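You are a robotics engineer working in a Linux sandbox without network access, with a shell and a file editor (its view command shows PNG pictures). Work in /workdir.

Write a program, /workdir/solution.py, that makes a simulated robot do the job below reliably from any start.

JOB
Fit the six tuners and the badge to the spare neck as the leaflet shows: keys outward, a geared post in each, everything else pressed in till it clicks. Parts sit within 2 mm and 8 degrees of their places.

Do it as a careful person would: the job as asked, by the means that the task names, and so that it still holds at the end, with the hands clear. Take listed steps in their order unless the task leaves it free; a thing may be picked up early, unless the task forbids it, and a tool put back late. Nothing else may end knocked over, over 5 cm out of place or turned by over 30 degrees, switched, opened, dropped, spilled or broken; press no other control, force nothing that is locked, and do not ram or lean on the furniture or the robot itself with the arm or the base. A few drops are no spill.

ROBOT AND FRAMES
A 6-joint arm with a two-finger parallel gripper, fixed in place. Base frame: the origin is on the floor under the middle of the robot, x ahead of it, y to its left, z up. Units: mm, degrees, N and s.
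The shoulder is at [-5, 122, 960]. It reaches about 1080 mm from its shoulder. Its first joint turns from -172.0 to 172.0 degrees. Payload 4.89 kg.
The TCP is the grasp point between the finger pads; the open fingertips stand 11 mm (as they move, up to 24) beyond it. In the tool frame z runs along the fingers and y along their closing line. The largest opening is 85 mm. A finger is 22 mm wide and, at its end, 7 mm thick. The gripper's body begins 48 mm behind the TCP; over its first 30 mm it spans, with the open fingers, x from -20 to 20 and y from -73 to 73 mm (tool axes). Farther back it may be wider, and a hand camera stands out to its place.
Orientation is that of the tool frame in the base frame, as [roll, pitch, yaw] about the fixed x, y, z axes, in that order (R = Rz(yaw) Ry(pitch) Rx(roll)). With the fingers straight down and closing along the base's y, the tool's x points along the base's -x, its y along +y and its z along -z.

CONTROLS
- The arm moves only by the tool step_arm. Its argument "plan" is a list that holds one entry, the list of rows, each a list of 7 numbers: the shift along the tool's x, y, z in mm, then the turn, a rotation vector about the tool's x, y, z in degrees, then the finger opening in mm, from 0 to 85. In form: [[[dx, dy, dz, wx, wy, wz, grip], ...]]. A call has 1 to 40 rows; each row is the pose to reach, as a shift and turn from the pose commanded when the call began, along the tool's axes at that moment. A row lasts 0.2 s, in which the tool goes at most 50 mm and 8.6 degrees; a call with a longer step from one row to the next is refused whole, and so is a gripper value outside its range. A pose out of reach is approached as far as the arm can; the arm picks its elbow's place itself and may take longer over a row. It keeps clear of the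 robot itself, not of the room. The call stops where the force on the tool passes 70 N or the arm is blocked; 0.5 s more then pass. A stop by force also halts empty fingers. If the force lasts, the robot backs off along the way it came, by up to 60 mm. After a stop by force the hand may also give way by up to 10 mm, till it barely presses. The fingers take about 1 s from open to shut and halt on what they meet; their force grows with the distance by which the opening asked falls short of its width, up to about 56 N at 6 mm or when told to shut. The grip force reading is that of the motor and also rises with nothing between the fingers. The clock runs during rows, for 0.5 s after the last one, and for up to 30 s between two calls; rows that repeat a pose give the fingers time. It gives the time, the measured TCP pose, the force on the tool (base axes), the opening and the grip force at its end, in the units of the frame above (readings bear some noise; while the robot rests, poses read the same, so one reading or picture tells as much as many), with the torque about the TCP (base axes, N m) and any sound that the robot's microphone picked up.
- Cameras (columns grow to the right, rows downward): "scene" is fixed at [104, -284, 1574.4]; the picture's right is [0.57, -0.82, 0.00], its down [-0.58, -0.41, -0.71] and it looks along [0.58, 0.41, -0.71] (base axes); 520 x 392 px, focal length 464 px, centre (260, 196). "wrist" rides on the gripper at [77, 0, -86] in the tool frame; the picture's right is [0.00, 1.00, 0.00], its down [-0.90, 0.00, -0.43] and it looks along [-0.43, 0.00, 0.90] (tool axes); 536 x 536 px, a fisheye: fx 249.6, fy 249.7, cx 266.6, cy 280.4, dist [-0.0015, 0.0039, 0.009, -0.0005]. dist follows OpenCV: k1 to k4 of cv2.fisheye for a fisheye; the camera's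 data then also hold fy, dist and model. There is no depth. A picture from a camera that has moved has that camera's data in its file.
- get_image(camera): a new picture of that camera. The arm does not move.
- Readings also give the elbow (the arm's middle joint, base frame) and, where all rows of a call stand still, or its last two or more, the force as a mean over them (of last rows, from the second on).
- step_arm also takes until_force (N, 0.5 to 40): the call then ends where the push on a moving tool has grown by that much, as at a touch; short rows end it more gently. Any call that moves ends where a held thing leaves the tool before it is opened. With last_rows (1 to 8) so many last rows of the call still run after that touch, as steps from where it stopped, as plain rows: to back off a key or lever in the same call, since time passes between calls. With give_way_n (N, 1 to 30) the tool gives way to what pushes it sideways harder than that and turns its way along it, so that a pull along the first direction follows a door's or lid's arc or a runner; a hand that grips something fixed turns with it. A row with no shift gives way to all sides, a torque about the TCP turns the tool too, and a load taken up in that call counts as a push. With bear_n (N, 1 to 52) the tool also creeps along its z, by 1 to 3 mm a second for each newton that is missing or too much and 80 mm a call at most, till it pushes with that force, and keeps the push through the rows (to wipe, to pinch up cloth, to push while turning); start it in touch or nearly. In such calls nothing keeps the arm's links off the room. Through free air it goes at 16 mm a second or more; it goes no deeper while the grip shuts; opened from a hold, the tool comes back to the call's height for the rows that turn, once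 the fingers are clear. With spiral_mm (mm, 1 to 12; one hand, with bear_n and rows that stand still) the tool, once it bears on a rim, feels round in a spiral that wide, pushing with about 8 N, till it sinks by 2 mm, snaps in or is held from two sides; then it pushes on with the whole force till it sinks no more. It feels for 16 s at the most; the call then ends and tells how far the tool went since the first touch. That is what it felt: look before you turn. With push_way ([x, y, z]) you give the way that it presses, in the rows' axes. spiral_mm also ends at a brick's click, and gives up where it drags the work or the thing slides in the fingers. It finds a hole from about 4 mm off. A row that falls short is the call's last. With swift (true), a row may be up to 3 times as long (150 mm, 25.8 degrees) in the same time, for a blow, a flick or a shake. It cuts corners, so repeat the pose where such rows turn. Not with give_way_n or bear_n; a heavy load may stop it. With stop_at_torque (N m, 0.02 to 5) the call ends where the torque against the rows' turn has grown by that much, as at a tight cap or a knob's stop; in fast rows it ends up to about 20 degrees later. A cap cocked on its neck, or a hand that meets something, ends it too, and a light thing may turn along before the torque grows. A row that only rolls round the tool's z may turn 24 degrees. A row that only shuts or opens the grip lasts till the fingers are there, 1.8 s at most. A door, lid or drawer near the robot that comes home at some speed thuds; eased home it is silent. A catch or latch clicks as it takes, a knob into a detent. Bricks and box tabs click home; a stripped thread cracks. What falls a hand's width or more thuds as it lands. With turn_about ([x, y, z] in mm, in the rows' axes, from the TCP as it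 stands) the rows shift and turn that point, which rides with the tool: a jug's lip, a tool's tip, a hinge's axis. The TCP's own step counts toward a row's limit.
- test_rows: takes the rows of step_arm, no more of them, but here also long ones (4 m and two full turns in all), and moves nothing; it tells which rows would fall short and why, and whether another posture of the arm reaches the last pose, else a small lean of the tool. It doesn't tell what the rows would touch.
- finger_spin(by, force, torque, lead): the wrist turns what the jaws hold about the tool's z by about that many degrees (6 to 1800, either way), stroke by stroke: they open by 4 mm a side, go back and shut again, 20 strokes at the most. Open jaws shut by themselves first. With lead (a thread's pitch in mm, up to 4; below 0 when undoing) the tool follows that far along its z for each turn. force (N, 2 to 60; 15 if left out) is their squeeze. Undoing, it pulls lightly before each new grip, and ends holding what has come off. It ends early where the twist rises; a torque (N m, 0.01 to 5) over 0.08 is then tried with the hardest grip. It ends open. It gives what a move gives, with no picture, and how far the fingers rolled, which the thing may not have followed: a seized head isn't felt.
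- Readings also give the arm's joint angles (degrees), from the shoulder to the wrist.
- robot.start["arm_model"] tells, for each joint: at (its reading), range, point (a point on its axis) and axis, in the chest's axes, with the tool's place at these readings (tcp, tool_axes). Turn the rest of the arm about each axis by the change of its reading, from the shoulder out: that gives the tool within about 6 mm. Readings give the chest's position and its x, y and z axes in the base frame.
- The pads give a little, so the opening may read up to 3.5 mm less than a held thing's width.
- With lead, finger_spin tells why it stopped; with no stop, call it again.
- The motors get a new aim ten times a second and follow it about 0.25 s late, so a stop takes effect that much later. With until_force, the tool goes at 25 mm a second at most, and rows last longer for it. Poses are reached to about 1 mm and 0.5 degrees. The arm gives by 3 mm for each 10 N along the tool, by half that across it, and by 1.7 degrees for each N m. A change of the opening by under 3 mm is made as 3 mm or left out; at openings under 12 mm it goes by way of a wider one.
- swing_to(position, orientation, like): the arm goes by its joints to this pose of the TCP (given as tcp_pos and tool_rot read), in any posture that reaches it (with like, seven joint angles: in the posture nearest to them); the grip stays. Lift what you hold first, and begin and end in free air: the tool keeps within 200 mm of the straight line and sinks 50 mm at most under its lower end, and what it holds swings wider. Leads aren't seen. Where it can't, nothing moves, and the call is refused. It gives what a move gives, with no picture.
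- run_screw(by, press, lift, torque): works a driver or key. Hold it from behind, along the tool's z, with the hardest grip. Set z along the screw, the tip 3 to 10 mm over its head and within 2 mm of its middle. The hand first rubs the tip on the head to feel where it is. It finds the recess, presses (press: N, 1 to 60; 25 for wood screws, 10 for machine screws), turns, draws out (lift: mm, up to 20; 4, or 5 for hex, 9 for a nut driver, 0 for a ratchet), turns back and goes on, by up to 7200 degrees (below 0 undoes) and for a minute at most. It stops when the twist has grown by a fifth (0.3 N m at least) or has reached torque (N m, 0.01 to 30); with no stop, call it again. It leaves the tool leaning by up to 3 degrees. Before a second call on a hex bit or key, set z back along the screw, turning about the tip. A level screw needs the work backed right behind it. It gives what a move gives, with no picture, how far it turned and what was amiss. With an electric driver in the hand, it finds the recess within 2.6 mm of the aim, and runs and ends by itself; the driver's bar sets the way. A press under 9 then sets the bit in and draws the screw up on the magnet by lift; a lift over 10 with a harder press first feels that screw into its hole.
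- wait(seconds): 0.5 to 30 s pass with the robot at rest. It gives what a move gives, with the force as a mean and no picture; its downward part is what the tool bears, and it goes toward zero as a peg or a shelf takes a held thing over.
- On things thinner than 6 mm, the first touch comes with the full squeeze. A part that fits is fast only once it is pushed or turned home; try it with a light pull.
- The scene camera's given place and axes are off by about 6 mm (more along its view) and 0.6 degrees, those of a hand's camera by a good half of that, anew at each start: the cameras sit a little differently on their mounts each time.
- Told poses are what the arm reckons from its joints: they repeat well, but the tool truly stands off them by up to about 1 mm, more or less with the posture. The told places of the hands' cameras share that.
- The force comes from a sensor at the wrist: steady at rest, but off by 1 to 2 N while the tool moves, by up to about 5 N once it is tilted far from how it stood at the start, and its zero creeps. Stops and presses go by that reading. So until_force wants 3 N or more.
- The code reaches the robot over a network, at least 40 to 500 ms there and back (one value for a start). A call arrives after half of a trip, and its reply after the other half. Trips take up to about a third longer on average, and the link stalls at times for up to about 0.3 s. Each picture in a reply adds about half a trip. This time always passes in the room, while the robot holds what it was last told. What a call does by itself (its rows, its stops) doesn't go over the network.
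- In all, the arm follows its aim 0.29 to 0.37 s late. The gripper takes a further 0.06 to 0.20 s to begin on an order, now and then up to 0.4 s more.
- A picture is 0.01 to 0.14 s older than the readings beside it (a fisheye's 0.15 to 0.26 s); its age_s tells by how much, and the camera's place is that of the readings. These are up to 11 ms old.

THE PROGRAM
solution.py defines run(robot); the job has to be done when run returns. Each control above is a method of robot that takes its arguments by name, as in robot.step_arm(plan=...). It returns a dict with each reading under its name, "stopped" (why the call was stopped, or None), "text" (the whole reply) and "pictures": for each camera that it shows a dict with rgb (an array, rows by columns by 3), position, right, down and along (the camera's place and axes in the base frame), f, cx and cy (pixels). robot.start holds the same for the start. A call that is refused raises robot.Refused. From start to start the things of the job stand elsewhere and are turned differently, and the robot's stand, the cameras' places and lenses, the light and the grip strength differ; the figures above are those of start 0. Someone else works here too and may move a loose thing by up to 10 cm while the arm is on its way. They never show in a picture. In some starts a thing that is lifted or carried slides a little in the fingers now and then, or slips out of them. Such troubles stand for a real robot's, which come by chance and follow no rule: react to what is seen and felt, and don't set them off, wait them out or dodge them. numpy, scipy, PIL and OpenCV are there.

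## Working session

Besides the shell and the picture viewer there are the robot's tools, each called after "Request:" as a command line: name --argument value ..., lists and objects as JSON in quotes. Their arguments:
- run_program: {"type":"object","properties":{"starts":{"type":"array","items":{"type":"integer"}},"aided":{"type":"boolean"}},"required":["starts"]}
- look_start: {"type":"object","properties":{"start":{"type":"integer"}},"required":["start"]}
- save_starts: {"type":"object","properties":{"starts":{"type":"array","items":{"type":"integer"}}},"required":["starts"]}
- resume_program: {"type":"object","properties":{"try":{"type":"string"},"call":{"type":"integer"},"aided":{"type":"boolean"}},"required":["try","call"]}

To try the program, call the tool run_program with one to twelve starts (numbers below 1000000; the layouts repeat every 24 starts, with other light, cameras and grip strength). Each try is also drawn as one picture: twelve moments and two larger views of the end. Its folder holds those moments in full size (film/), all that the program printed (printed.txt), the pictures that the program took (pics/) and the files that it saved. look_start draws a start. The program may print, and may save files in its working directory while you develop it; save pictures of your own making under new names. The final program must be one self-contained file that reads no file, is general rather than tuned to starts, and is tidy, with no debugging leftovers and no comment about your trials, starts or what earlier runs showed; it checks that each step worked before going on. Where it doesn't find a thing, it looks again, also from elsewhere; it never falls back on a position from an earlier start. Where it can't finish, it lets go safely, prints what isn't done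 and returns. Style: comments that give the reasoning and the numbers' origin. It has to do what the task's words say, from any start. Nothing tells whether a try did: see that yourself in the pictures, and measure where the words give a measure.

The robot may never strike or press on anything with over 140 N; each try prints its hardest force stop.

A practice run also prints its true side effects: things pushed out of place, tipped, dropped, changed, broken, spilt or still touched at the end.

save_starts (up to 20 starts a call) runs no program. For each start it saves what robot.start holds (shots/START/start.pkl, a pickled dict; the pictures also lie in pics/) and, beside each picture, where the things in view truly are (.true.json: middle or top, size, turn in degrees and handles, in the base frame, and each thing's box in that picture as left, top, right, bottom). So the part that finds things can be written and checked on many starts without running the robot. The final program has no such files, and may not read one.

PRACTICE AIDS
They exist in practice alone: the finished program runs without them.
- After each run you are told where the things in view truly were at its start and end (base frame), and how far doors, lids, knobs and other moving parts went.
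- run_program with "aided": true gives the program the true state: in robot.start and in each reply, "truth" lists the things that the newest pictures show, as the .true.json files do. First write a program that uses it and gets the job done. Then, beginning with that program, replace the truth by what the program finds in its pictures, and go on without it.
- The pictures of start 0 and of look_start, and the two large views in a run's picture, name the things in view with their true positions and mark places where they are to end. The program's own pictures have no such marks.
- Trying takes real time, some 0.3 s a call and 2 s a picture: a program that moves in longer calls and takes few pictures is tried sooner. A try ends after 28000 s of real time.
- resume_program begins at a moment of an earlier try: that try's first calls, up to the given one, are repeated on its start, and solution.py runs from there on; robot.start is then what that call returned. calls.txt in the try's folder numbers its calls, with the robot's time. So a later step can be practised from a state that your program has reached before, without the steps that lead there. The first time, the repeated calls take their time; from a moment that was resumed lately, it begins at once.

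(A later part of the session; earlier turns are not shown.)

```bash
cd /workdir; cat src/00_header.py src/10_base.py src/20_shapes.py src/25_things.py
```

```text
"""Fit six tuners, their posts and caps, and a badge to a guitar neck, in the leaflet's order.

The hand's camera is calibrated on the holes in the neck's head, and then surveys the bench.
Things are found by matching the edges of simple models to its pictures. Each part is looked
at closely, gripped so that it comes upright over its seat, and pressed in until it clicks.
Whatever slips or has been moved is searched for and taken up again, however it lies.
"""
import copy
import dataclasses
import functools
import itertools
import re

import cv2
import numpy as np
from scipy import ndimage
from scipy.linalg import block_diag, eigvalsh
from scipy.optimize import least_squares
from scipy.spatial import ConvexHull, KDTree
from scipy.spatial.transform import Rotation

EX, EY, EZ = np.eye(3)


# ---------------------------------------------------------------- geometry
# Poses are 4 x 4 matrices; most helpers also take stacks of them.

def unit(v):
    v = np.asarray(v, float)
    return v / np.maximum(np.linalg.norm(v, axis=-1, keepdims=True), 1e-12)


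def turn(vector):
    """Rotation matrix of a rotation vector in degrees."""
    return Rotation.from_rotvec(vector, degrees=True).as_matrix()


def turn_of(matrix):
    return Rotation.from_matrix(matrix).as_rotvec(degrees=True)


def angle(a, b):
    return np.degrees(np.arccos(np.clip((unit(a) * unit(b)).sum(-1), -1, 1)))


def swing(a, b):
    """The least rotation that takes direction a to direction b."""
    axis = np.cross(a, b)
    if np.linalg.norm(axis) < 1e-9:
        axis = np.cross(a, EX if abs(a[0]) < 0.5 else EY)
    return turn(unit(axis) * angle(a, b))


def pose(place=(0, 0, 0), axes=np.eye(3)):
    place, axes = np.asarray(place, float), np.asarray(axes, float)
    out = np.zeros(np.broadcast_shapes(place.shape[:-1], axes.shape[:-2]) + (4, 4))
    out[..., :3, :3], out[..., :3, 3], out[..., 3, 3] = axes, place, 1
    return out


def flat_pose(x, y, z, yaw=0.0):
    return pose((x, y, z), turn(EZ * yaw))


def yaw_of(frame):
    return np.degrees(np.arctan2(frame[1, 0], frame[0, 0]))


def inverse(frame):
    axes = np.swapaxes(frame[..., :3, :3], -1, -2)
    return pose(-(axes @ frame[..., :3, 3:])[..., 0], axes)


def carry(frame, points):
    """Points given in a frame (or in each of a stack of frames), as seen from outside."""
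    points = np.asarray(points, float)
    if frame.ndim == 2:
        return points @ frame[:3, :3].T + frame[:3, 3]
    return points @ np.swapaxes(frame[..., :3, :3], -1, -2) + frame[..., None, :3, 3]


def shifted(frame, by):
    out = frame.copy()
    out[..., :3, 3] += by
    return out


def nudged(frame, step):
    """The frame shifted by step[:3] (mm) and turned about its origin by step[3:] (degrees)."""
    return pose(frame[:3, 3] + step[:3], turn(step[3:]) @ frame[:3, :3])


def tool_pose(place, yaw=0.0, tilt=0.0):
    """Fingers down, the camera behind them as seen along yaw, the tips swung ahead by tilt."""
    return pose(place, turn(EZ * yaw) @ turn(-EY * tilt) @ np.diag([-1.0, 1.0, -1.0]))


SPINS = pose(axes=turn(EZ * np.arange(0, 360, 15)[:, None]))


def spread(count):
    """Evenly spread directions (a Fibonacci spiral on the sphere)."""
    z = 1 - (2 * np.arange(count) + 1) / count
    around = np.arange(count) * np.pi * (3 - 5 ** 0.5)
    return np.c_[np.sqrt(1 - z * z) * np.cos(around), np.sqrt(1 - z * z) * np.sin(around), z]


def blocks(rows, size):
    """The rows in blocks, so that the arrays worked out from them stay small."""
    return [rows[k:k + size] for k in range(0, len(rows), size)]


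def lattice(*axes):
    return np.stack(np.meshgrid(*axes, indexing="ij"), -1).reshape(-1, len(axes)).astype(float)


# ---------------------------------------------------------------- shapes

class Solid:
    """A disc (section: radius) or convex polygon (section: corners), drawn out along a frame's z."""

    def __init__(self, section, low, high, frame=np.eye(4)):
        self.low, self.high, self.frame, self.back = low, high, frame, inverse(frame)
        self.round = np.isscalar(section)
        if self.round:
            self.radius = section
        else:
            corners = np.array(section, float)
            hull = ConvexHull(corners)
            self.corners, self.planes = corners[hull.vertices], hull.equations

    def placed(self, frame):
        moved = copy.copy(self)
        moved.frame = frame @ self.frame
        moved.back = inverse(moved.frame)
        return moved

    def distance(self, points):
        """Signed distance, never too large."""
        p = carry(self.back, points)
        side = (np.hypot(p[..., 0], p[..., 1]) - self.radius if self.round
                else (p[..., :2] @ self.planes[:, :2].T + self.planes[:, 2]).max(-1))
        end = np.maximum(self.low - p[..., 2], p[..., 2] - self.high)
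        return np.where((side > 0) & (end > 0), np.hypot(side, end), np.maximum(side, end))

    def hides(self, points, eye, skin=0.2):
        """Whether the lines from the points to the eye pass through it, deeper than the skin."""
        p = carry(self.back, points)
        ray = carry(self.back, eye) - p + 1e-7
        a, b = (self.low + skin - p[:, 2]) / ray[:, 2], (self.high - skin - p[:, 2]) / ray[:, 2]
        enter, leave = np.maximum(np.minimum(a, b), 0), np.minimum(np.maximum(a, b), 1)
        if self.round:
            square = (ray[:, :2] ** 2).sum(1)
            middle = -(p[:, :2] * ray[:, :2]).sum(1) / square
            half = middle ** 2 - ((p[:, :2] ** 2).sum(1) - (self.radius - skin) ** 2) / square
            half = np.sqrt(np.maximum(half, 0))
            return np.maximum(enter, middle - half) < np.minimum(leave, middle + half)
        rate = ray[:, :2] @ self.planes[:, :2].T
        cross = -(p[:, :2] @ self.planes[:, :2].T + self.planes[:, 2] + skin) / rate
        return (np.maximum(enter, np.where(rate < 0, cross, 0).max(1))
                < np.minimum(leave, np.where(rate > 0, cross, 1).min(1)))

    def rim(self, spacing):
        """Points round the section, with their tangents."""
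        if self.round:
            around = np.linspace(0, 2 * np.pi, max(int(6.3 * self.radius / spacing), 8), endpoint=False)
            spokes = np.c_[np.cos(around), np.sin(around), 0 * around]
            return self.radius * spokes, np.cross(EZ, spokes)
        corners = np.c_[self.corners, np.zeros(len(self.corners))]
        sides = [line(a, b, spacing) for a, b in zip(corners, np.roll(corners, -1, 0))]
        return [np.vstack(column) for column in zip(*sides)]

    def edges(self, eye, spacing):
        """Points on its edges and, if it is round, on its outline from the eye, with tangents."""
        points, tangents = self.rim(spacing)
        pieces = [(points + EZ * z, tangents) for z in {self.low, self.high}]
        if self.high > self.low:
            if self.round:
                x, y, _ = carry(self.back, eye)
                off = np.arccos(min(self.radius / max(np.hypot(x, y), 1e-9), 1))
                sides = np.arctan2(y, x) + np.array([off, -off])
                feet = self.radius * np.c_[np.cos(sides), np.sin(sides)]
            else:
                feet = self.corners
            pieces += [line((*foot, self.low), (*foot, self.high), spacing) for foot in feet]
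        points, tangents = (np.vstack(column) for column in zip(*pieces))
        return carry(self.frame, points), tangents @ self.frame[:3, :3].T

    def surface(self, spacing):
        """Points all over it, the corners among them."""
        rim = self.rim(spacing)[0]
        if not self.round:
            rim = np.vstack([rim, np.c_[self.corners, np.zeros(len(self.corners))]])
        levels = np.linspace(self.low, self.high, int(np.ceil((self.high - self.low) / spacing)) + 1)
        spans = [np.arange(a + spacing * 0.7, b, spacing) for a, b in zip(rim.min(0)[:2], rim.max(0)[:2])]
        ends = carry(self.frame, lattice(*spans, [self.low, self.high]))
        return np.vstack([carry(self.frame, rim + EZ * z) for z in levels] + [ends[self.distance(ends) < 0.01]])


def line(start, end, spacing):
    start, end = np.array(start, float), np.array(end, float)
    count = max(round(np.linalg.norm(end - start) / spacing), 1)
    share = (np.arange(count)[:, None] + 0.5) / count
    return start + share * (end - start), np.tile(unit(end - start), (count, 1))


class Stroke:
    """A straight edge on its own."""

    def __init__(self, start, end):
        self.ends = start, end

    def edges(self, eye, spacing):
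        return line(*self.ends, spacing)


def rod(radius, low, high, x=0.0, y=0.0):
    return Solid(radius, low, high, pose((x, y, 0)))


def ring(radius, z, x=0.0, y=0.0):
    return rod(radius, z, z, x, y)


def box(xs, ys, zs):
    return Solid(lattice(xs, ys), *zs)


def side_profile(corners, low, high):
    """A polygon in (y, z), drawn out along x."""
    return Solid(corners, low, high, pose(axes=np.array([EY, EZ, EX]).T))


def leaning_profile(corners, low, high):
    """A polygon in (z, x), drawn out along y."""
    return Solid(corners, low, high, pose(axes=np.array([EZ, EX, EY]).T))


def mirrored(corners):
    return [(side * x, y) for x, y in corners for side in (1, -1)]


class Shape:
    """Solids, and marks such as the rims of holes. Unseen solids only take up room."""

    def __init__(self, solids, marks=(), spacing=1.6, unseen=()):
        self.drawn, self.solids = [*solids, *marks], [*solids, *unseen]
        self.spacing = spacing

    def distance(self, points):
        return np.min([solid.distance(points) for solid in self.solids], 0)

    def hides(self, points, eye):
        return np.any([solid.hides(points, eye) for solid in self.solids], 0)

    def outline(self, eye):
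        """Points on the edges that an eye at this place sees, with their tangents."""
        points, tangents = (np.vstack(column) for column in
                            zip(*(solid.edges(eye, self.spacing) for solid in self.drawn)))
        shown = ~self.hides(points, eye) & (abs((tangents * unit(eye - points)).sum(1)) < 0.95)
        return points[shown], tangents[shown]

    def surface(self):
        points = np.vstack([solid.surface(1.5 * self.spacing) for solid in self.solids])
        return points[self.distance(points) > -0.01]

    def hull(self):
        return self.surface[ConvexHull(self.surface).vertices]

    def bounds(self):
        return np.array([self.surface.min(0), self.surface.max(0)])

    @property
    def middle(self):
        return self.bounds.mean(0)


def fingertip(opening):
    """How far the tips stand beyond the TCP: they swing on links 57.5 mm long."""
    return np.sqrt(57.5 ** 2 - (opening / 2 - 5.7) ** 2) - 33


@functools.cache
def hand(opening):
    """The gripper and camera in the tool frame: the given sizes, and outlines taken from pictures."""
    gap, tip = opening / 2, fingertip(opening)
    fingers, links = [], []
    for side in (1, -1):
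        def profile(corners, half):
            return side_profile([(side * y, z) for y, z in corners], -half, half)

        fingers += [profile(lattice([gap, gap + 7], [tip - 38, tip]), 11),
                    profile([(gap + 7, tip - 3), (gap + 13, tip - 8), (gap + 15, tip - 38), (gap + 7, tip - 38)], 7.5)]
        links += [profile([(gap, tip - 38), (gap + 15, tip - 30), (gap + 32, tip - 45), (gap + 30, tip - 58),
                           (gap, tip - 50)], 14),
                  profile([(gap + 2, tip - 41), (gap + 16, tip - 44), (min(gap + 36, 73), tip - 58), (73, -66),
                           (70, -85), (4, -85), (4, -60)], 20)]
    body = [box((-20, 20), (-38, 38), (-80, -48)), rod(43, -200, -75), box((-56, -28), (-28, 28), (-150, -78)),
            box((30, 104), (-22, 22), (-135, -90)), box((62, 104), (-22, 22), (-90, -77))]
    return Shape(fingers, spacing=2.0), Shape(links, spacing=5.0), Shape(body, spacing=8.0)


# ---------------------------------------------------------------- the things of the job
# All sizes were measured in close pictures from several sides.

class Kind(Shape):
    """A kind of part. Its z is the axis it is fitted along; z = 0 is the face that rests on its seat.

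    Its first solid is the round wall by which it is fitted, the second its stem, if it has one. lead is how far
    it travels inside its seat. ups tells which of its directions points up in each way it can lie on a level face,
    right side up first. Only a keyed part has a right way round.
    """

    def __init__(self, name, solids, marks, lead, ups, keyed=False):
        super().__init__(solids, marks)
        self.name, self.wall, self.lead = name, solids[0], lead
        self.pivot = EZ * (self.wall.low + self.wall.high) / 2
        self.ups, self.keyed = unit(ups), keyed
        # A tuner that leans on something may have any direction up; 100 of them are 20 degrees apart.
        self.all_ups = np.vstack([self.ups, spread(100)]) if keyed else self.ups
        self.spins = SPINS[:1] if keyed else SPINS  # the turns that leave it looking the same

    def lying(self, up):
        """Its frames all the way round with this direction up, on z = 0, the middle over the origin."""
        # 7.5 degrees move no point of a part by more than twice the blur of an edge.
        yaws = np.arange(0, 360, 7.5 if self.keyed or abs(up[2]) < 0.999 else 360)
        axes = turn(EZ * yaws[:, None]) @ swing(up, EZ)
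        places = -axes @ self.middle
        places[:, 2] = -(self.hull @ up).min()
        return pose(places, axes)


KEY = [(3.9, 25.5), (10.8, 33.3), (6.85, 42.9)]  # half width, y


def tuner(name, side):
    """The key points along y. A bass tuner (side 1) has its barrel at -x and its locating tab at +x."""
    barrel = pose((-11.5 * side, 0, 5), turn(-90 * EX))
    key = [(x - 11.5 * side, y) for x, y in mirrored(KEY)]
    solids = [rod(9.1, 0, 14.7), rod(4.8, -9.7, 0), Solid(4, -6.5, 17.4, barrel), Solid(2, 17.4, 25.5, barrel),
              Solid(key, 2.25, 7.75), rod(3.6, 0, 2.5, 12.1 * side, -4), rod(1.3, -4, 0, 12.1 * side, -4)]
    # The faces of its convex hull on which it balances.
    ups = np.array([(0.72, 0.13, 0.68), (0.33, -0.14, 0.93), (0.07, -0.27, 0.96), (-0.69, -0.35, 0.64),
                    (0.98, 0.17, 0), (0.73, 0.18, -0.66), (-0.88, -0.34, -0.33), (0.03, -0.18, -0.98)]) * (side, 1, 1)
    return Kind(name, solids, [ring(6.8, 14.7)], 10, ups, keyed=True)


TREBLE, BASS = tuner("treble tuner", -1), tuner("bass tuner", 1)
POST = Kind("post", [rod(6.5, 0, 9), rod(3, -36, 0)], [], 36, [EZ, (1, 0, 0.09), -EZ])
CAP = Kind("cap", [rod(11.2, -5, 3)], [ring(9.2, -5)], 5, [EZ, -EZ, EX])
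BADGE = Kind("badge", [rod(11, 0, 6.3), rod(5.8, -6.7, 0)], [ring(7.3, 6.6)], 7, [EZ, (0.79, 0, 0.61), -EZ, EX])
KINDS = TREBLE, BASS, POST, CAP, BADGE  # in the leaflet's order

# The neck's frame: on the bench, under the middle of the six bores, x away from the robot, y to the heel.
HEAD_TOP = 49
BORES = lattice([22, -22], [-44.1, 0, 44.1], [HEAD_TOP])
BADGE_HOLE = np.array([0, -83.1, HEAD_TOP])
NECK_OUTLINE = [(0, -108), (25, -100), (43, -84), (39, 0), (41, 66), (22, 95), (28, 535)]  # half width, y
HEAD_HOLES = Shape([], [ring(4.7, z, x, y) for x, y, z in BORES] + [ring(6, HEAD_TOP, *BADGE_HOLE[:2])]
                   + [ring(1.55, z, x - 4 * np.sign(x), y + 12) for x, y, z in BORES],
                   spacing=1.3, unseen=[box((-40, 40), (-90, 60), (40, 48))])
# The head on its prop, the half-round back, and the two clamps that hold it off the bench.
NECK = Shape([Solid(mirrored(NECK_OUTLINE[:6]), 33, HEAD_TOP), box((-20, 20), (-105, -70), (0, 34))]
             + [leaning_profile([(z, x * half) for x, z in mirrored([(1, 18), (1, 32), (0.8, 41), (0.45, 47)])], *ys)
                for half, ys in ((24, (80, 210)), (25.5, (210, 330)), (27, (330, 440)), (29, (440, 537)))]
             + [solid for y in (150, 420) for solid in
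                (box((-45, 45), (y - 18, y + 18), (0, 20)), box((-44, 44), (y - 10, y + 10), (45, 53)),
                 rod(4.5, 0, 56, -36, y), rod(4.5, 0, 56, 36, y))], spacing=4.0)


class Holder(Shape):
    """A loose wooden holder; sockets tells where each kind of part may stand in it."""

    def __init__(self, solids, marks, sockets, unseen=()):
        super().__init__(solids, marks, 3.0, unseen)
        self.sockets = sockets


TRAY_HOLES = lattice([0], np.arange(-125, 126, 50), [20])
RACK_ROW = np.arange(-107.5, 108, 43)
TRAY = Holder([box((-48, 48), (-155, 155), (0, 20))], [ring(4.75, z, x, y) for x, y, z in TRAY_HOLES],
              {TREBLE: TRAY_HOLES, BASS: TRAY_HOLES})
RACK = Holder([box((-130, 130), (7, 48), (0, 40)), box((-130, 130), (-48, 7), (0, 11))],
              [ring(3.3, 40, x, 28) for x in RACK_ROW],
              {POST: lattice(RACK_ROW, [28], [40]), CAP: lattice(RACK_ROW, [-24.5], [24])},
              [rod(5, 11, 24, x, -24.5) for x in RACK_ROW])
BLOCK = Holder([box((-22.5, 22.5), (-22.5, 22.5), (0, 14))], [ring(6, 14)], {BADGE: np.array([[0.0, 0, 14]])})
# The leaflet is an A3 tent card. It is found by its foot, the only part that every view shows.
LEAFLET = Shape([], [Stroke((0, -211, 0), (0, 211, 0))] + [Stroke((0, y, 0), (28, y, 60)) for y in (-211, 211)],
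                4.0, [leaning_profile([(0, 0), (272, 127), (0, 218)], -211, 211)])
# What the hand must stay out of: the bench itself, the drum sampler with its leads and its sign
# beside the neck's tip, the walls behind and to the left, and the cupboard in that corner.
EDGE = -268
BENCH_TOP = box((EDGE, 425), (-1000, 690), (-40, 0))
SURROUNDINGS = Shape([
    box((-42, 104), (-700, -422), (0, 80)),
    leaning_profile([(-40, 128), (76, 124), (345, 280), (338, 312), (-40, 312)], -700, -271),
    box((440, 600), (-1000, 900), (-700, 1500)), box((-1500, 600), (685, 900), (-700, 1500)),
    box((-1500, -415), (490, 900), (-700, 1500))], spacing=60.0)


def seats(kind):
    """Where the parts of a kind belong, in the neck's frame. The keys point outward."""
    if kind is BADGE:
        return [pose(BADGE_HOLE)]
    if kind.keyed:
        side = 1 if kind is TREBLE else -1
        return [flat_pose(*bore, -90 * side) for bore in BORES if bore[0] * side > 0]
    # A post's gear lies on the cup's floor, a cap on its rim.
    return [pose(bore + EZ * (5.7 if kind is POST else 14.9)) for bore in BORES]
```

```bash
cd /workdir; cat src/30_view.py src/40_matching.py src/50_arm.py
```

```text
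# ---------------------------------------------------------------- pictures

WAYS = 8
FAINT = 0.08  # log contrast per pixel that counts as half an edge; grain and noise give about 0.03


def sample(image, pixels):
    """Bilinear values of an image at an array of (column, row) places; 0 outside."""
    flat = np.asarray(pixels, np.float32).reshape(-1, 2)
    count = len(flat)
    # cv2.remap wants a map of under 32767 on each side.
    width = 4096 if count > 4096 else max(count, 1)
    grid = np.zeros((max(-(-count // width), 1) * width, 2), np.float32)
    grid[:count] = flat
    values = cv2.remap(image, grid.reshape(-1, width, 2), None, cv2.INTER_LINEAR)
    return values.reshape((-1,) + image.shape[2:])[:count].reshape(np.shape(pixels)[:-1] + image.shape[2:])


class View:
    """One picture, with its camera's pose (x right, y down, z along the view)."""

    def __init__(self, picture, camera=None, tool=None, opening=85.0):
        self.rgb = np.asarray(picture["rgb"])[..., :3]
        self.focal = np.array([picture["f"], picture.get("fy", picture["f"])], float)
        self.centre = np.array([picture["cx"], picture["cy"]], float)
        self.dist = np.array(picture["dist"]) if picture.get("model") == "fisheye" else None
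        self.camera = told_camera(picture) if camera is None else camera
        self.tool, self.opening = tool, opening
        # Logarithms make contrasts the same in sun and in shade; the offset
        # keeps the grain of dark pixels from looking like edges.
        self.log = cv2.GaussianBlur(np.log(self.rgb.astype(np.float32) + 20), (0, 0), 0.7)

    @property
    def eye(self):
        return self.camera[:3, 3]

    def project(self, points, camera=None):
        camera = self.camera if camera is None else camera
        local = (np.asarray(points, float) - camera[:3, 3]) @ camera[:3, :3]
        if self.dist is None:
            scale = 1 / np.maximum(local[..., 2], 1e-3)
        else:
            radius = np.maximum(np.hypot(local[..., 0], local[..., 1]), 1e-9)
            theta = np.minimum(np.arctan2(radius, local[..., 2]), 1.8)
            scale = theta * np.polyval([*self.dist[::-1], 1], theta ** 2) / radius
        return self.centre + self.focal * local[..., :2] * scale[..., None]

    def usable(self):
        """1 where the picture shows the room, 0 behind the hand and outside the lens's circle."""
        mask = np.zeros(self.rgb.shape[:2], np.uint8)
        mask[3:-3, 3:-3] = 1
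        if self.tool is not None:
            mask *= np.hypot(*(np.indices(mask.shape)[::-1].T - self.centre).T) < 1.14 * self.focal[0]
            fingers, links, body = hand(round(self.opening))
            for solid in fingers.solids + links.solids + body.solids[:1]:
                pixels = self.project(carry(self.tool, solid.surface(8.0)))
                cv2.fillConvexPoly(mask, cv2.convexHull(np.rint(pixels).astype(np.int32)), 0)
        return cv2.erode(mask, np.ones((5, 5), np.uint8))

    def shows(self, points):
        return sample(self.usable, self.project(points)) > 0

    def edges(self):
        """Per pixel, the squared contrast as a vector at twice the angle of the edge's normal."""
        x, y = (cv2.Sobel(self.log, -1, *way, ksize=1) / 2 for way in ((1, 0), (0, 1)))
        return np.dstack([(x * x - y * y).sum(2), 2 * (x * y).sum(2)])

    def layers(self):
        """How clearly an edge runs each of WAYS ways, in bytes. Clutter that runs all ways cancels."""
        size = np.hypot(self.edges[..., 0], self.edges[..., 1]) + 1e-9
        ways = np.arange(WAYS) * 2 * np.pi / WAYS
        along = np.maximum(self.edges @ np.float32([np.cos(ways), np.sin(ways)]) / size[..., None], 0) ** 2
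        layers = cv2.dilate(along * (size / (size + FAINT ** 2) * self.usable)[..., None], np.ones((3, 3)))
        layers -= 0.7 * cv2.blur(layers.mean(2), (9, 9))[..., None]
        return np.uint8(np.clip(100 + 150 * layers, 0, 255))

    def busy(self):
        """How densely strong edges run in more than one way, as they do on a tuner."""
        size = np.hypot(self.edges[..., 0], self.edges[..., 1])[..., None]
        weight = self.usable[..., None] / (size + 4 * FAINT ** 2)
        mean = cv2.GaussianBlur(np.dstack([size, self.edges]) * weight, (0, 0), 6)
        return mean[..., 0] - np.hypot(mean[..., 1], mean[..., 2])

    def redness(self):
        """Crimson is well over 0, gold under 0, wood and grey near 0, in warm or cold light."""
        return self.log[..., 0] - 2 * self.log[..., 1] + self.log[..., 2]


def told_camera(picture):
    axes = np.array([picture["right"], picture["down"], picture["along"]], float).T
    return pose(picture["position"], Rotation.from_matrix(axes).as_matrix())


# ---------------------------------------------------------------- matching shapes to pictures
# Polished brass and chrome mirror the room, so colours tell little. Their edges stay put.

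SIGHTS = spread(600)
SIGHT_TREE = KDTree(SIGHTS)
LEVEL = 8, 8, 0.1, 0.01, 0.01, 5  # the slack of a thing that stands flat on the bench


def nearest_sight(directions):
    return SIGHT_TREE.query(unit(directions))[1]


@functools.cache
def sketch(shape, sight):
    """A fixed number of outline points and tangents, as seen from one of SIGHTS."""
    drawn = np.hstack(shape.outline(shape.middle + 250 * SIGHTS[sight]))
    if not len(drawn):
        drawn = np.r_[shape.middle, EX][None]
    return drawn[np.linspace(0, len(drawn) - 1, 110).astype(int)]


def normals_in(view, points, tangents):
    pixels = view.project(points)
    along = unit(view.project(points + 0.05 * tangents) - pixels)
    return pixels, along[..., ::-1] * (1, -1)


def search(shape, frames, views, reach, step=1.3):
    """Score each frame at all level shifts up to reach. Returns (score, frame) for each.

    A picture is laid out on the level plane through the shape, where a shift of the shape is
    nearly a shift of its outline. So one outline serves for all shifts.
    """
    cells = int(np.ceil(reach / step))
    span = 2 * cells + 1
    total = np.zeros((len(frames), span, span), np.float32)
    for view in views:
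        toward = carry(inverse(frames), view.eye[None])[:, 0] - shape.middle
        drawn = np.array([sketch(shape, sight) for sight in nearest_sight(toward)])
        points = carry(frames, drawn[..., :3])
        normals = normals_in(view, points, drawn[..., 3:] @ np.swapaxes(frames[:, :3, :3], 1, 2))[1]
        ways = np.rint(np.arctan2(normals[..., 1], normals[..., 0]) * WAYS / np.pi).astype(int) % WAYS
        rays, level = points - view.eye, np.median(points[..., 2])
        spots = view.eye[:2] + rays[..., :2] * (level - view.eye[2]) / np.minimum(rays[..., 2:], -30)
        spots = np.rint(spots / step).astype(int)
        low, high = spots.min((0, 1)), spots.max((0, 1))
        xs, ys = (np.arange(a - cells, b + cells + 1) * step for a, b in zip(low, high))
        pixels = view.project(lattice(xs, ys, [level])).reshape(len(xs), len(ys), 2)
        pixels = np.clip(pixels, 0, np.array(view.rgb.shape[1::-1]) - 1)
        plane = np.ascontiguousarray(np.moveaxis(sample(view.layers, pixels), 2, 0))
        windows = np.lib.stride_tricks.sliding_window_view(plane, (span, span), (1, 2))
        spots -= low
        for batch in blocks(np.arange(len(frames)), 100):
            total[batch] += windows[ways[batch], spots[batch, :, 0], spots[batch, :, 1]].sum(1, dtype=np.uint16)
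    total = total.reshape(len(frames), -1)
    shifts = (np.c_[np.unravel_index(total.argmax(1), (span, span))] - cells) * step
    scores = (total.max(1) / (len(views) * drawn.shape[1]) - 100) / 150
    return scores, shifted(frames, np.c_[shifts, np.zeros(len(frames))])


def hidden(points, eye, hiders):
    """Whether each point is behind one of these (shape, frame) pairs."""
    behind = np.zeros(np.shape(points)[:-1], bool)
    for shape, frame in hiders:
        back = inverse(frame)
        behind |= shape.hides(carry(back, points).reshape(-1, 3), carry(back, eye)).reshape(behind.shape)
    return behind


def measure_in(view, shape, frame, reach, hiders):
    """Look for an edge within reach pixels across each outline point that should be in sight.

    Returns the points, how their pixels move across the edge per mm, the edges' offsets in
    pixels, the edges' strengths from 0 to 1, and how many pixels of outline each point stands for.
    """
    points, tangents = shape.outline(carry(inverse(frame), view.eye))
    points, tangents = carry(frame, points), tangents @ frame[:3, :3].T
    shown = view.shows(points) & ~hidden(points, view.eye, hiders)
    points, tangents = points[shown], tangents[shown]
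    pixels, normals = normals_in(view, points, tangents)
    lengths = np.linalg.norm(view.project(points + shape.spacing * tangents) - pixels, axis=1)
    rates = ((view.project(points[:, None] + 0.1 * np.eye(3)) - pixels[:, None]) * normals[:, None]).sum(2) * 10
    steps = np.arange(-np.ceil(reach) - 1, np.ceil(reach) + 1.5)
    edges = sample(view.edges, pixels[:, None] + steps[:, None] * normals[:, None])
    double = np.c_[normals[:, 0] ** 2 - normals[:, 1] ** 2, 2 * normals.prod(1)]
    contrast = np.sqrt(np.maximum((edges * double[:, None]).sum(2), 0))
    before, here, after = contrast[:, :-2], contrast[:, 1:-1], contrast[:, 2:]
    offsets = steps[1:-1] + np.clip((after - before) / np.maximum(2 * (2 * here - before - after), 1e-6), -0.5, 0.5)
    strengths = ((here >= before) & (here > after)) * here ** 2 / (here ** 2 + FAINT ** 2)
    best = np.arange(len(points)), (strengths * np.exp(-(offsets / reach) ** 2)).argmax(1)
    return points, rates, offsets[best], strengths[best], lengths


def measure(shape, frame, views, reach, hiders):
    found = [measure_in(view, shape, frame, reach, hiders) for view in views]
    return [np.concatenate(column) for column in zip(*found)]


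def support(shape, frame, views, hiders=()):
    """Pixels of outline that lie on edges, beyond the fifth that chance gives.

    Unlike a share, it tells a shaft that is drawn too short from the true one, and a cap's hollow side from its top.
    """
    _, _, offsets, strengths, lengths = measure(shape, frame, views, 1.5, hiders)
    return lengths @ (strengths / (1 + offsets ** 4) - 0.2)


def swivelled(kind, frame, turns):
    """The frame turned about the middle of the part's round wall by each of these rotation vectors."""
    pivot = carry(frame, kind.pivot)
    return pose(pivot, turn(turns)) @ shifted(frame, -pivot)


def clarity(shape, frame, views, hiders=()):
    """The share of the outline that lies on edges, taken across the direction in which it is least.

    So the two parallel edges of a lead or a board do not pass for a shaft.
    """
    _, rates, offsets, strengths, _ = measure(shape, frame, views, 1.5, hiders)
    across = unit(rates)[:, :2]
    # The three points added keep a shape that hardly shows from scoring.
    return eigvalsh(across.T * strengths / (1 + offsets ** 4) @ across, across.T @ across + 3 * np.eye(2))[0]


def refine(shape, frame, views, reaches=(3, 3, 2, 2, 1.5), hiders=(), slack=(5, 5, 5, 10, 10, 10), axes=np.eye(6)):
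    """Draw the shape's outline onto the edges by Gauss-Newton steps. Returns (clarity, frame).

    slack is how far the first guess may be off, in mm and degrees along and about these axes.
    """
    prior = axes @ np.diag(1 / np.square(slack, dtype=float)) @ axes.T
    centred, moved = frame @ pose(shape.middle), np.zeros(6)
    for reach in reaches:
        points, rates, offsets, strengths, _ = measure(shape, frame, views, reach, hiders)
        slopes = np.c_[rates, np.radians(np.cross(points - centred[:3, 3], rates))]
        weighted = slopes.T * strengths / (1 + (offsets / (0.5 * reach)) ** 2)
        step = np.linalg.solve(weighted @ slopes + prior, weighted @ offsets - prior @ moved)
        centred, moved = nudged(centred, step), moved + step
        frame = centred @ pose(-shape.middle)
    return clarity(shape, frame, views, hiders), frame


# ---------------------------------------------------------------- the arm

class Setback(Exception):
    """A step did not work out. The job goes on once the hand is free and has looked again."""


class Linkage:
    """Closed-form inverse kinematics, with the lengths read from the robot's own model."""

    def __init__(self, start):
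        model = start["arm_model"]
        chest = pose(start["chest position"], np.array(start["chest axes"], float).T)
        turning = [i for i, axis in enumerate(model["axis"]) if np.any(axis)]
        base, shoulder, elbow, wrist1, wrist2, _ = carry(chest, np.array(model["point"])[turning])
        across = chest[:3, :3] @ model["axis"][turning[1]]
        tcp = carry(chest, model["tcp"])
        along = chest[:3, :3] @ model["tool_axes"][2]
        self.base = np.array([base[0], base[1], shoulder[2]])
        self.upper = np.linalg.norm(np.cross(elbow - shoulder, across))
        self.fore = np.linalg.norm(np.cross(wrist1 - elbow, across))
        self.side = (wrist2 - base) @ across
        self.hand = (tcp - wrist2) @ along
        self.link = np.linalg.norm(tcp - self.hand * along - wrist2)
        self.limits = np.array(model["range"], float)[turning]

    def wrist(self, place, along):
        """The wrist's centre, the first joint's angle, and the shoulder's and fifth joint's axes."""
        centre = place - self.hand * along
        offset = centre - self.base
        first = np.arctan2(offset[..., 1], offset[..., 0]) - np.arcsin(
            np.clip(self.side / np.hypot(offset[..., 0], offset[..., 1]), -1, 1))
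        across = np.stack([-np.sin(first), np.cos(first), 0 * first], -1)
        return centre, first, across, unit(np.cross(along, across))

    def solve(self, tools):
        """Joint angles (elbow up), whether they are in range, and points along the links."""
        x, along = tools[..., :3, 0], tools[..., :3, 2]
        centre, first, across, fifth = self.wrist(tools[..., :3, 3], along)
        out = np.cross(across, EZ)
        wrist2 = centre - self.link * fifth
        ahead, up = ((wrist2 - self.base) * out).sum(-1), wrist2[..., 2] - self.base[2]
        bend = np.arccos(np.clip((ahead ** 2 + up ** 2 - self.upper ** 2 - self.fore ** 2)
                                 / (2 * self.upper * self.fore), -1, 1))
        lean = np.arctan2(ahead, up) - np.arctan2(self.fore * np.sin(bend),
                                                  self.upper + self.fore * np.cos(bend))
        fourth = lean + bend + np.arctan2(fifth[..., 2], (fifth * out).sum(-1))
        roll = np.arctan2((np.cross(x, fifth) * along).sum(-1), -(x * fifth).sum(-1))
        joints = np.degrees(np.stack(
            [first, lean, bend, fourth, np.radians(angle(along, across)), roll], -1))
        # Spare travel for corrections; a nearly straight elbow or wrist cannot follow them.
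        fine = ((joints > self.limits[:, 0] + 6) & (joints < self.limits[:, 1] - 6)).all(-1)
        fine &= (joints[..., 2] > 16) & (abs(joints[..., 4] - 90) < 65)
        elbow = self.base + self.upper * (np.sin(lean)[..., None] * out + np.cos(lean)[..., None] * EZ)
        wrist1 = wrist2 - self.side * across
        links = np.stack([centre, centre - 35 * along, centre + 50 * along, wrist2, wrist2 - 35 * fifth,
                          wrist1, wrist1 - 25 * across]
                         + [wrist1 + (elbow - wrist1) * k for k in (0.2, 0.4, 0.6, 0.8, 1.0)], -2)
        return joints, fine, links

    def path(self, start, goal, pace):
        """Poses along the straight line to goal, at most pace mm and 8 degrees apart.

        The last joint's angle is interpolated, so the hand never tries to turn through its stop.
        """
        rolls = [self.solve(tool)[0][5] for tool in (start, goal)]
        tilt = turn_of(swing(start[:3, 2], goal[:3, 2]))
        count = max(int(np.ceil(np.linalg.norm(goal[:3, 3] - start[:3, 3]) / pace)), 1)
        while True:
            share = np.arange(count + 1)[:, None] / count
            place = start[:3, 3] + share * (goal[:3, 3] - start[:3, 3])
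            along = turn(share * tilt) @ start[:3, 2]
            fifth = self.wrist(place, along)[3]
            roll = np.radians(rolls[0] + share * (rolls[1] - rolls[0]))
            x = -fifth * np.cos(roll) - np.cross(along, fifth) * np.sin(roll)
            tools = pose(place, np.stack([x, np.cross(along, x), along], -1))
            steps = turn_of((inverse(tools[:-1]) @ tools[1:])[:, :3, :3])
            if np.linalg.norm(steps, axis=1).max() <= 8:
                return tools[1:]
            count += 1


class Arm:
    """The robot's controls in terms of base-frame poses."""

    def __init__(self, robot):
        self.robot = robot
        self.linkage = Linkage(robot.start)
        self.reading = robot.start
        self.aim = self.tool
        self.opening = float(np.clip(self.width, 0, 85))
        self.mount = inverse(self.tool) @ told_camera(robot.start["pictures"]["wrist"])
        self.clicks = 0       # how many fits have been heard to click home, less those that have popped out again
        self.clicked = False  # whether the part that is being fitted is among them

    @property
    def tool(self):
        return pose(self.reading["tcp_pos"],
                    Rotation.from_euler("xyz", self.reading["tool_rot"], degrees=True).as_matrix())

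    @property
    def width(self):
        return self.reading["grip_width"]

    def call(self, control, **arguments):
        """Use a control, and count what was heard meanwhile."""
        try:
            reply = control(**arguments)
        except self.robot.Refused as refusal:
            raise Setback(f"the robot refused: {refusal}") from refusal
        for sound in re.findall("snap|click|pop", "".join(re.findall("heard: .*", reply["text"]))):
            self.clicked = sound != "pop"
            self.clicks += 1 if self.clicked else -1
        return reply

    def send(self, tools, **options):
        """One call through these poses. Returns why it stopped early, or None."""
        steps = inverse(self.aim) @ np.asarray(tools)
        rows = np.c_[steps[:, :3, 3], turn_of(steps[:, :3, :3]), np.full(len(steps), self.opening)]
        self.reading = self.call(self.robot.step_arm, plan=[rows.tolist()], **options)
        stopped = self.reading["stopped"]
        # Rows count from the commanded pose, which is not told. After a stop or a push it has to be taken from
        # the measured one; else drawing it half way there averages out the 0.5 mm of scatter.
        place = self.tool[:3, 3]
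        if not (stopped or options) and np.linalg.norm(place - tools[-1][:3, 3]) < 2.5:
            place = (place + tools[-1][:3, 3]) / 2
        self.aim = pose(place, self.tool[:3, :3])
        return stopped

    def move(self, *goals, pace=40.0, **options):
        """Go through the goals on straight lines. Returns why it stopped early, or None."""
        tools, start = [], self.aim
        for goal in goals:
            tools.extend(self.linkage.path(start, goal, pace))
            start = goal
        # The arm lags by up to 0.37 s; with the repeated row it is at rest for a picture.
        tools.append(tools[-1])
        while tools:
            # A rotation vector is only clear under half a turn.
            turns = np.linalg.norm(turn_of(self.aim[:3, :3].T @ np.array(tools)[:40, :3, :3]), axis=1)
            count = int(np.argmax(turns > 165)) or len(turns)
            stopped = self.send(tools[:count], **options)
            if stopped:
                return stopped
            tools = tools[count:]
        return None

    def grip(self, opening):
        self.opening = float(opening)
        return self.send([self.aim] * 2)

    def look(self):
        picture = self.call(self.robot.get_image, camera="wrist")["pictures"]["wrist"]
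        return View(picture, self.tool @ self.mount, self.tool, self.width)
```

```bash
cd /workdir; cat src/55_neck.py src/60_bench.py
```

```text
# ---------------------------------------------------------------- finding the neck

BENCH_HEIGHT = 740  # a first guess; the calibration measures it


def find_neck(views):
    """Match the neck's outline to what is crimson. Returns (contrast to its surroundings, frame)."""
    cell = 5
    xs, ys = np.arange(0, 1300, cell), np.arange(-1000, 1100, cell)
    grid = lattice(xs, ys, [BENCH_HEIGHT + 45]).reshape(len(xs), len(ys), 3)
    # Wood reads under 0.25 in redness, the lacquer over 0.6.
    red = np.mean([np.clip((sample(view.redness, view.project(grid)) - 0.25) / 0.35, 0, 1) for view in views], 0)
    outline = np.array(NECK_OUTLINE + [(-x, y) for x, y in NECK_OUTLINE[::-1]])
    matches = []
    for yaw in range(-90, 91, 2):
        corners = outline @ turn(EZ * yaw)[:2, :2].T / cell
        origin = 7 - np.floor(corners.min(0)).astype(int)
        inside = np.zeros(np.ceil(corners.max(0)).astype(int) + origin + 8, np.uint8)
        cv2.fillPoly(inside, [np.rint((corners + origin)[:, ::-1] * 16).astype(np.int32)], 1, shift=4)
        around = cv2.dilate(inside, np.ones((11, 11))) - inside
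        contrast = cv2.filter2D(red, -1, inside / inside.sum() - around / around.sum(),
                                anchor=origin[::-1].tolist(), borderType=cv2.BORDER_CONSTANT)
        i, j = np.unravel_index(contrast.argmax(), contrast.shape)
        matches.append((contrast[i, j], flat_pose(xs[i], ys[j], BENCH_HEIGHT, yaw)))
    return max(matches, key=lambda match: match[0])


def find_holes(guess, view, reach):
    """The neck's frame as the holes in its head show in one view. Returns (score, frame)."""
    frames = guess @ np.array([flat_pose(0, 0, 0, yaw) for yaw in range(-5, 6)])
    scores, frames = search(HEAD_HOLES, frames, [view], reach)
    return refine(HEAD_HOLES, frames[scores.argmax()], [view], slack=(5, 5, 5, 1, 1, 3))


def calibrate(views, neck, mount):
    """Solve for the neck's frame and the camera's mount together, from views all round the head.

    Returns (neck, mount), or None if the views do not agree. The views get the new mount.
    """
    holes = np.vstack([BORES, BADGE_HOLE])

    def unpack(step):
        return nudged(neck, np.r_[step[:3], 0, 0, step[3]]), nudged(mount, step[4:])

    def errors(step):
        new_neck, new_mount = unpack(step)
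        return np.concatenate([(view.project(carry(new_neck, holes), view.tool @ new_mount) - pixels).ravel()
                               for view, pixels in sightings])

    # The told mount puts the holes up to 15 mm off; the second pass mends views that took a wrong hole.
    for reach in (18, 4):
        found = [(view, *find_holes(neck, view, reach)) for view in views]
        sightings = [(view, view.project(carry(frame, holes))) for view, score, frame in found if score > 0.3]
        if len(sightings) < 5:
            return None
        solution = least_squares(errors, np.zeros(10), loss="cauchy", f_scale=0.5)
        neck, mount = unpack(solution.x)
        for view in views:
            view.camera = view.tool @ mount
    return (neck, mount) if np.median(abs(solution.fun)) < 0.6 else None


# ---------------------------------------------------------------- what stands where

# True parts have a clarity of 0.25 in poor light and 0.75 in good; stray edges seldom reach 0.3.
SEEN, CLEAR = 0.2, 0.3


@dataclasses.dataclass(eq=False)
class Thing:
    shape: Shape
    frame: np.ndarray
    score: float = 0.0

    @property
    def middle(self):
        return carry(self.frame, self.shape.middle)

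    @property
    def top(self):
        """A point just over it, which shows even when the rest is sunk in a hole."""
        return np.r_[self.middle[:2], carry(self.frame, self.shape.hull)[:, 2].max() + 1]

    def distance(self, points):
        return self.shape.distance(carry(inverse(self.frame), points))

    def overlaps(self, other):
        """Whether the two claim the same room, beyond touching."""
        if np.linalg.norm(self.middle - other.middle) > 60:
            return False
        gaps = [a.distance(carry(b.frame, b.shape.surface)) for a, b in ((self, other), (other, self))]
        return any((gap < 1).mean() > 0.2 or (gap < -1).mean() > 0.04 for gap in gaps)

    def solids(self):
        return [solid.placed(self.frame) for solid in self.shape.solids]

    def colour_match(self, views):
        """How far its colour bears out that it is what it seems, from 0 to 1. A tuner's edges need no help."""
        kind, middle = self.shape, self.middle
        if kind.keyed:
            return 1
        points, yellows, blues = kind.wall.surface(2.4), [], []
        for view in views:
            shown = points[~kind.hides(points, carry(inverse(self.frame), view.eye))]
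            own, around = (np.median(sample(view.log, view.project(places)), 0) for places in
                           (carry(self.frame, 0.8 * shown + 0.2 * kind.pivot), middle + 35 * SPINS[:, :3, 0]))
            yellows.append(own @ (-1, 2, -1))
            blues.append((own - around) @ (-1, 0, 1))
        # A cap reads 0.16 or more in yellow in any light, a gear and the pearl within 0.05 of grey.
        if kind is CAP:
            return np.median(yellows) > 0.11
        # Those two are about 0.25 bluer than the wood round them, except in glare or by the leaflet.
        return (abs(np.median(yellows)) < 0.11) * (1 if np.median(blues) > 0.08 else 0.7)


class Bench:
    """The neck, the holders and the parts, as last seen."""

    # Where to begin the search for each, in the neck's frame.
    USUAL = {TRAY: (-155, 200), RACK: (-55, -200), BLOCK: (-155, -60), LEAFLET: (175, 60)}

    def __init__(self, frame):
        self.frame = frame
        self.neck, self.surroundings = Thing(NECK, frame), Thing(SURROUNDINGS, frame)
        self.fixtures, self.loose, self.fitted = {}, [], []
        self.tried = []  # the places of the parts that have been tried, once for each try

    def local(self, points):
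        return carry(inverse(self.frame), points)

    def parts(self, kind):
        return [thing for thing in self.loose if thing.shape is kind]

    def vacant(self, kind):
        """The seats that still lack a part of this kind."""
        return [seat for seat in self.frame @ np.array(seats(kind))
                if not any(thing.shape is kind and np.allclose(thing.frame, seat) for thing in self.fitted)]

    def likely(self):
        """The loose parts without the doubtful spares: a kind has only as many as it has vacant seats."""
        return [thing for kind in KINDS
                for thing in sorted(self.parts(kind), key=lambda thing: -thing.score)[:len(self.vacant(kind))]]

    def lacks(self, kind):
        return sum(self.promise(thing) > CLEAR for thing in self.parts(kind)) < len(self.vacant(kind))

    def tries(self, thing):
        return sum(np.linalg.norm(thing.middle - place) < 10 for place in self.tried)

    def promise(self, thing):
        return thing.score - 0.3 * self.tries(thing)

    def hiders(self, near):
        things = [self.neck, *self.fixtures.values(), *self.fitted]
        return [(thing.shape, thing.frame) for thing in things if thing.distance(near) < 70]

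    def best_views(self, views, point, count):
        """The nearest views that show this point, those blinded by glare last."""
        hiders, around = self.hiders(point), point + 12 * np.array([EX, -EX, EY, -EY])
        near = [view for view in views if np.linalg.norm(view.eye - point) < 420 and view.shows(around).all()]
        near.sort(key=lambda view: np.linalg.norm(view.eye - point)
                  + 150 * (sample(view.rgb, view.project(around)).min() > 235))
        return list(itertools.islice((view for view in near if not hidden(point, view.eye, hiders)), count))

    def find_fixtures(self, views):
        """Find the holders and the leaflet. One that these views do not show is taken to be where it was."""
        found, self.fixtures = self.fixtures, {}
        for shape, usual in self.USUAL.items():
            tries = []
            for x, y in lattice([-80, 0, 80], [-80, 0, 80]) + usual:
                frames = self.frame @ np.array([flat_pose(x, y, 0, yaw) for yaw in np.arange(-24, 24.1, 1.5)])
                near = self.best_views(views, carry(self.frame, (x, y, 10)), 8)
                if near:
                    scores, frames = search(shape, frames, near, 42, 2.0)
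                    tries.append((scores.max(), frames[scores.argmax()], near))
            fits = []
            for _, frame, near in sorted(tries, key=lambda one: -one[0])[:3]:
                near = self.best_views(views, frame[:3, 3] + 10 * EZ, 8) or near
                scores, frames = search(shape, frame @ np.array([flat_pose(0, 0, 0, yaw) for yaw in range(-3, 4)]),
                                        near, 12)
                fits.append(refine(shape, frames[scores.argmax()], near, (5, 4, 3, 2, 2), slack=LEVEL))
            score, frame = max(fits, key=lambda one: one[0], default=(0, None))
            if score > 0.15:
                found[shape] = Thing(shape, frame, score)
        self.fixtures = found

    def fixtures_stand(self, views):
        """Whether the holders that these views show are still where they were."""
        near = [(thing, self.best_views(views, thing.frame[:3, 3] + 10 * EZ, 8)) for thing in self.fixtures.values()]
        return all(clarity(thing.shape, thing.frame, views) > 0.5 * thing.score
                   for thing, views in near if len(views) > 3 and thing.shape is not LEAFLET)

    def floors(self, spot):
        """The heights on which a part may lie near this spot of the bench."""
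        heights = {0}
        for thing in (self.neck, *self.fixtures.values()):
            if thing.shape is not LEAFLET:
                for solid in thing.shape.solids[:2]:
                    if solid.distance(carry(inverse(thing.frame), spot + EZ * solid.high)) < 12:
                        heights.add(solid.high)
        return sorted(heights)

    def sockets(self, kind):
        """Where a kind of part can stand in the holders."""
        return [carry(holder.frame, socket) for holder in self.fixtures.values()
                for socket in getattr(holder.shape, "sockets", {}).get(kind, ())]

    def in_socket(self, thing):
        """Whether it stands in a holder's socket, or in a seat."""
        places = self.sockets(thing.shape) + [seat[:3, 3] for seat in self.vacant(thing.shape)]
        return thing.frame[2, 2] > 0.9 and any(np.linalg.norm(place - thing.frame[:3, 3]) < 7 for place in places)

    def possible(self, thing):
        """Whether a part could be there: on the bench, borne by something, and not sunk into anything but a socket."""
        points = carry(thing.frame, thing.shape.surface)
        gaps = np.min([solid.distance(points) for solid in self.solids(but=self.loose)], 0)
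        borne = min([gaps.min()] + [other.distance(points).min() for other in self.loose]) < 3
        # The fitted parts' places are known best, and their edges are apt to pass for other parts.
        sunk = (gaps < -2).mean() > 0.1 or any((other.distance(points) < -1).mean() > 0.04 for other in self.fitted)
        return self.free(thing.middle) and (borne and not sunk or self.in_socket(thing))

    def free(self, spots):
        """Whether these spots lie on the bench, and outside the leaflet, the sign and the sampler."""
        big = [self.surroundings] + [t for t in self.fixtures.values() if t.shape is LEAFLET]
        return ((np.min([thing.distance(spots + 10 * EZ) for thing in big], 0) > -8)
                & (self.local(spots)[..., 0] > EDGE))

    def busy_spots(self, views, grid, wanted, count):
        total = weight = 1e-9
        points = grid + 12 * EZ
        for view in views:
            pixels = view.project(points)
            share = sample(view.usable, pixels) * (200 / np.linalg.norm(points - view.eye, axis=-1)) ** 6
            total, weight = total + share * np.log(sample(view.busy, pixels) + 0.02), weight + share
        busy = ndimage.gaussian_filter(np.exp(total / weight) * (weight > 0.01) * wanted, 3)
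        peaks = (busy == ndimage.maximum_filter(busy, 7)) & (busy > 0.05)
        return grid[peaks][np.argsort(-busy[peaks])[:count]]

    def guesses(self, kind, views, spots, reach, ups):
        """Coarse matches of a kind of part in the holders' sockets and lying near these spots."""
        lying = np.concatenate([kind.lying(up) for up in ups])
        upright = pose(axes=kind.lying(EZ)[:, :3, :3])
        trials = [(shifted(frames, spot + EZ * floor), reach)
                  for spot in spots for floor in self.floors(spot) for frames in blocks(lying, 400)]
        trials += [(shifted(upright, socket), 4) for socket in self.sockets(kind)
                   if (np.linalg.norm(spots - socket, axis=1) < reach + 50).any()]
        found = []
        for frames, reach in trials:
            near = self.best_views(views, Thing(kind, frames[0]).top, 4)
            if len(near) >= 2:
                scores, frames = search(kind, frames, near, reach)
                found += [Thing(kind, frames[k], scores[k]) for k in np.argsort(-scores)[:2]]
        return found

    def fit(self, thing, views):
        """The thing drawn onto the edges in the nearest views; its score is 0 if it is not there."""
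        kind = thing.shape
        near = self.best_views(views, thing.top, 5)
        if len(near) < 2:
            return Thing(kind, thing.frame)
        # The outline of a disc, or of a post whose shaft is sunk, tells little about a tilt, and they seldom have any.
        steady = kind in (CAP, BADGE) or kind is POST and self.in_socket(thing)
        # A coarse match may be 4 mm off, too far for the edges to draw it in.
        score, frame = refine(kind, search(kind, thing.frame[None], near, 5)[1][0], near, hiders=self.hiders(thing.middle),
                              slack=(4, 4, 0.4, 0.3, 0.3, 10) if steady else (4, 4, 2, 10, 10, 10))
        thing = Thing(kind, frame, score)
        if score > SEEN:
            thing.score *= self.possible(thing) and thing.colour_match(near)
        return thing

    def fit_lean(self, post, views):
        """A post may lean on its neighbours, and its faint shaft draws a fit over a few degrees only."""
        hiders = self.hiders(post.middle)
        turns = lattice(*[np.arange(-24, 25, 4)] * 2, [0]) @ post.frame[:3, :3].T
        frames = sorted(swivelled(POST, post.frame, turns), key=lambda frame: -support(POST, frame, views, hiders))
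        fits = [self.fit(Thing(POST, frame), views) for frame in frames[:6]]
        return max(fits, key=lambda fit: support(POST, fit.frame, views, hiders))

    def identify(self, thing, views):
        """What lies near this thing's place in close views, or None: tuners of either hand, any way up."""
        kind, spot = thing.shape, np.array([[*thing.middle[:2], self.frame[2, 3]]])
        if len(views) < 2:
            return None

        guesses = [max(self.guesses(rival, views, spot, 24, [up]), key=lambda one: one.score, default=thing)
                   for rival in ((TREBLE, BASS) if kind.keyed else (kind,)) for up in rival.all_ups]
        found = [self.fit(guess, views) for guess in [thing] + sorted(guesses, key=lambda one: -one.score)[:20]]
        best = max(found, key=lambda one: one.score)
        if kind is POST and not self.in_socket(best):
            found.append(self.fit_lean(best, views))
        # A tuner has so many edges that it is always clear, and that a wrong pose is often seen.
        found = [one for one in found if one.score > (CLEAR if kind.keyed else SEEN)
                 and np.linalg.norm(one.middle - thing.middle) < 40]
        hiders = self.hiders(thing.middle)
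        return max(found, key=lambda one: support(one.shape, one.frame, views, hiders), default=None)

    def shows_seated(self, kind, seat, views):
        """Whether a part stands in this seat, home or just short of its click."""
        if not views:
            return False
        if kind is POST:
            # Its gear lies flush in the cup, so only the colour tells it from the brass of an empty one.
            top = carry(seat, np.c_[spread(60)[:, :2] * 5, np.full(60, 9)])
            return np.mean([sample(view.redness, view.project(top)) > -0.1 for view in views]) > 0.8
        score, _ = refine(kind, shifted(seat, EZ), views, hiders=self.hiders(seat[:3, 3]),
                          slack=(0.02, 0.02, 0.5, 0.02, 0.02, 1))
        return score > CLEAR

    def best_fits(self, guesses, views, count):
        """Fit the best guesses, a few at most at each place."""
        chosen = []
        for guess in sorted(guesses, key=lambda thing: -thing.score):
            rivals = sum(np.linalg.norm(guess.middle - other.middle) < 10 for other in chosen)
            if len(chosen) < count and rivals < (3 if guess.shape.keyed else 2):
                chosen.append(guess)
        return [self.fit(guess, views) for guess in chosen]

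    def admit(self, found):
        """Enter what was found in the list of loose parts, the clearest first, with two doubtful spares of a kind."""
        things, self.loose = sorted(self.loose + found, key=lambda thing: -thing.score), []
        for thing in things:
            if thing.score > SEEN and not any(thing.overlaps(other) for other in self.loose + self.fitted):
                self.loose.append(thing)
        self.loose = [thing for kind in KINDS for thing in
                      sorted(self.parts(kind), key=self.promise, reverse=True)[:len(self.vacant(kind)) + 2]]

    def find_parts(self, views, kinds, centre=None, radius=np.inf, thorough=False):
        """Search the bench, or a round piece of it. Unless thorough, only for parts right side up."""
        xs, ys = np.arange(-270, 300, 3), np.arange(-420, 620, 3)
        grid = carry(self.frame, lattice(xs, ys, [0])).reshape(len(xs), len(ys), 3)
        wanted = self.free(grid)
        if centre is not None:
            wanted &= np.linalg.norm((grid - centre)[..., :2], axis=-1) < radius
        tiles = grid[6::13, 6::13][wanted[6::13, 6::13]]
        found = []
        for kind in kinds:
            if kind.keyed:
                spots = self.busy_spots(views, grid, wanted, 24)
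                guesses = self.guesses(kind, views, spots, 24, kind.all_ups if thorough else kind.ups[:4])
            else:
                guesses = self.guesses(kind, views, tiles, 21, kind.ups[:None if thorough else 1])
            found += self.best_fits(guesses, views, 60 if thorough else 30)
        self.admit(found)

    def solids(self, but=()):
        """All that the hand must keep clear of."""
        things = [self.neck, self.surroundings, *self.fixtures.values(), *self.fitted, *self.likely()]
        if LEAFLET not in self.fixtures:
            things += [Thing(LEAFLET, self.frame @ flat_pose(110, y, 0)) for y in (-40, 160)]
        return [BENCH_TOP.placed(self.frame)] + [s for thing in things if thing not in but for s in thing.solids]
```

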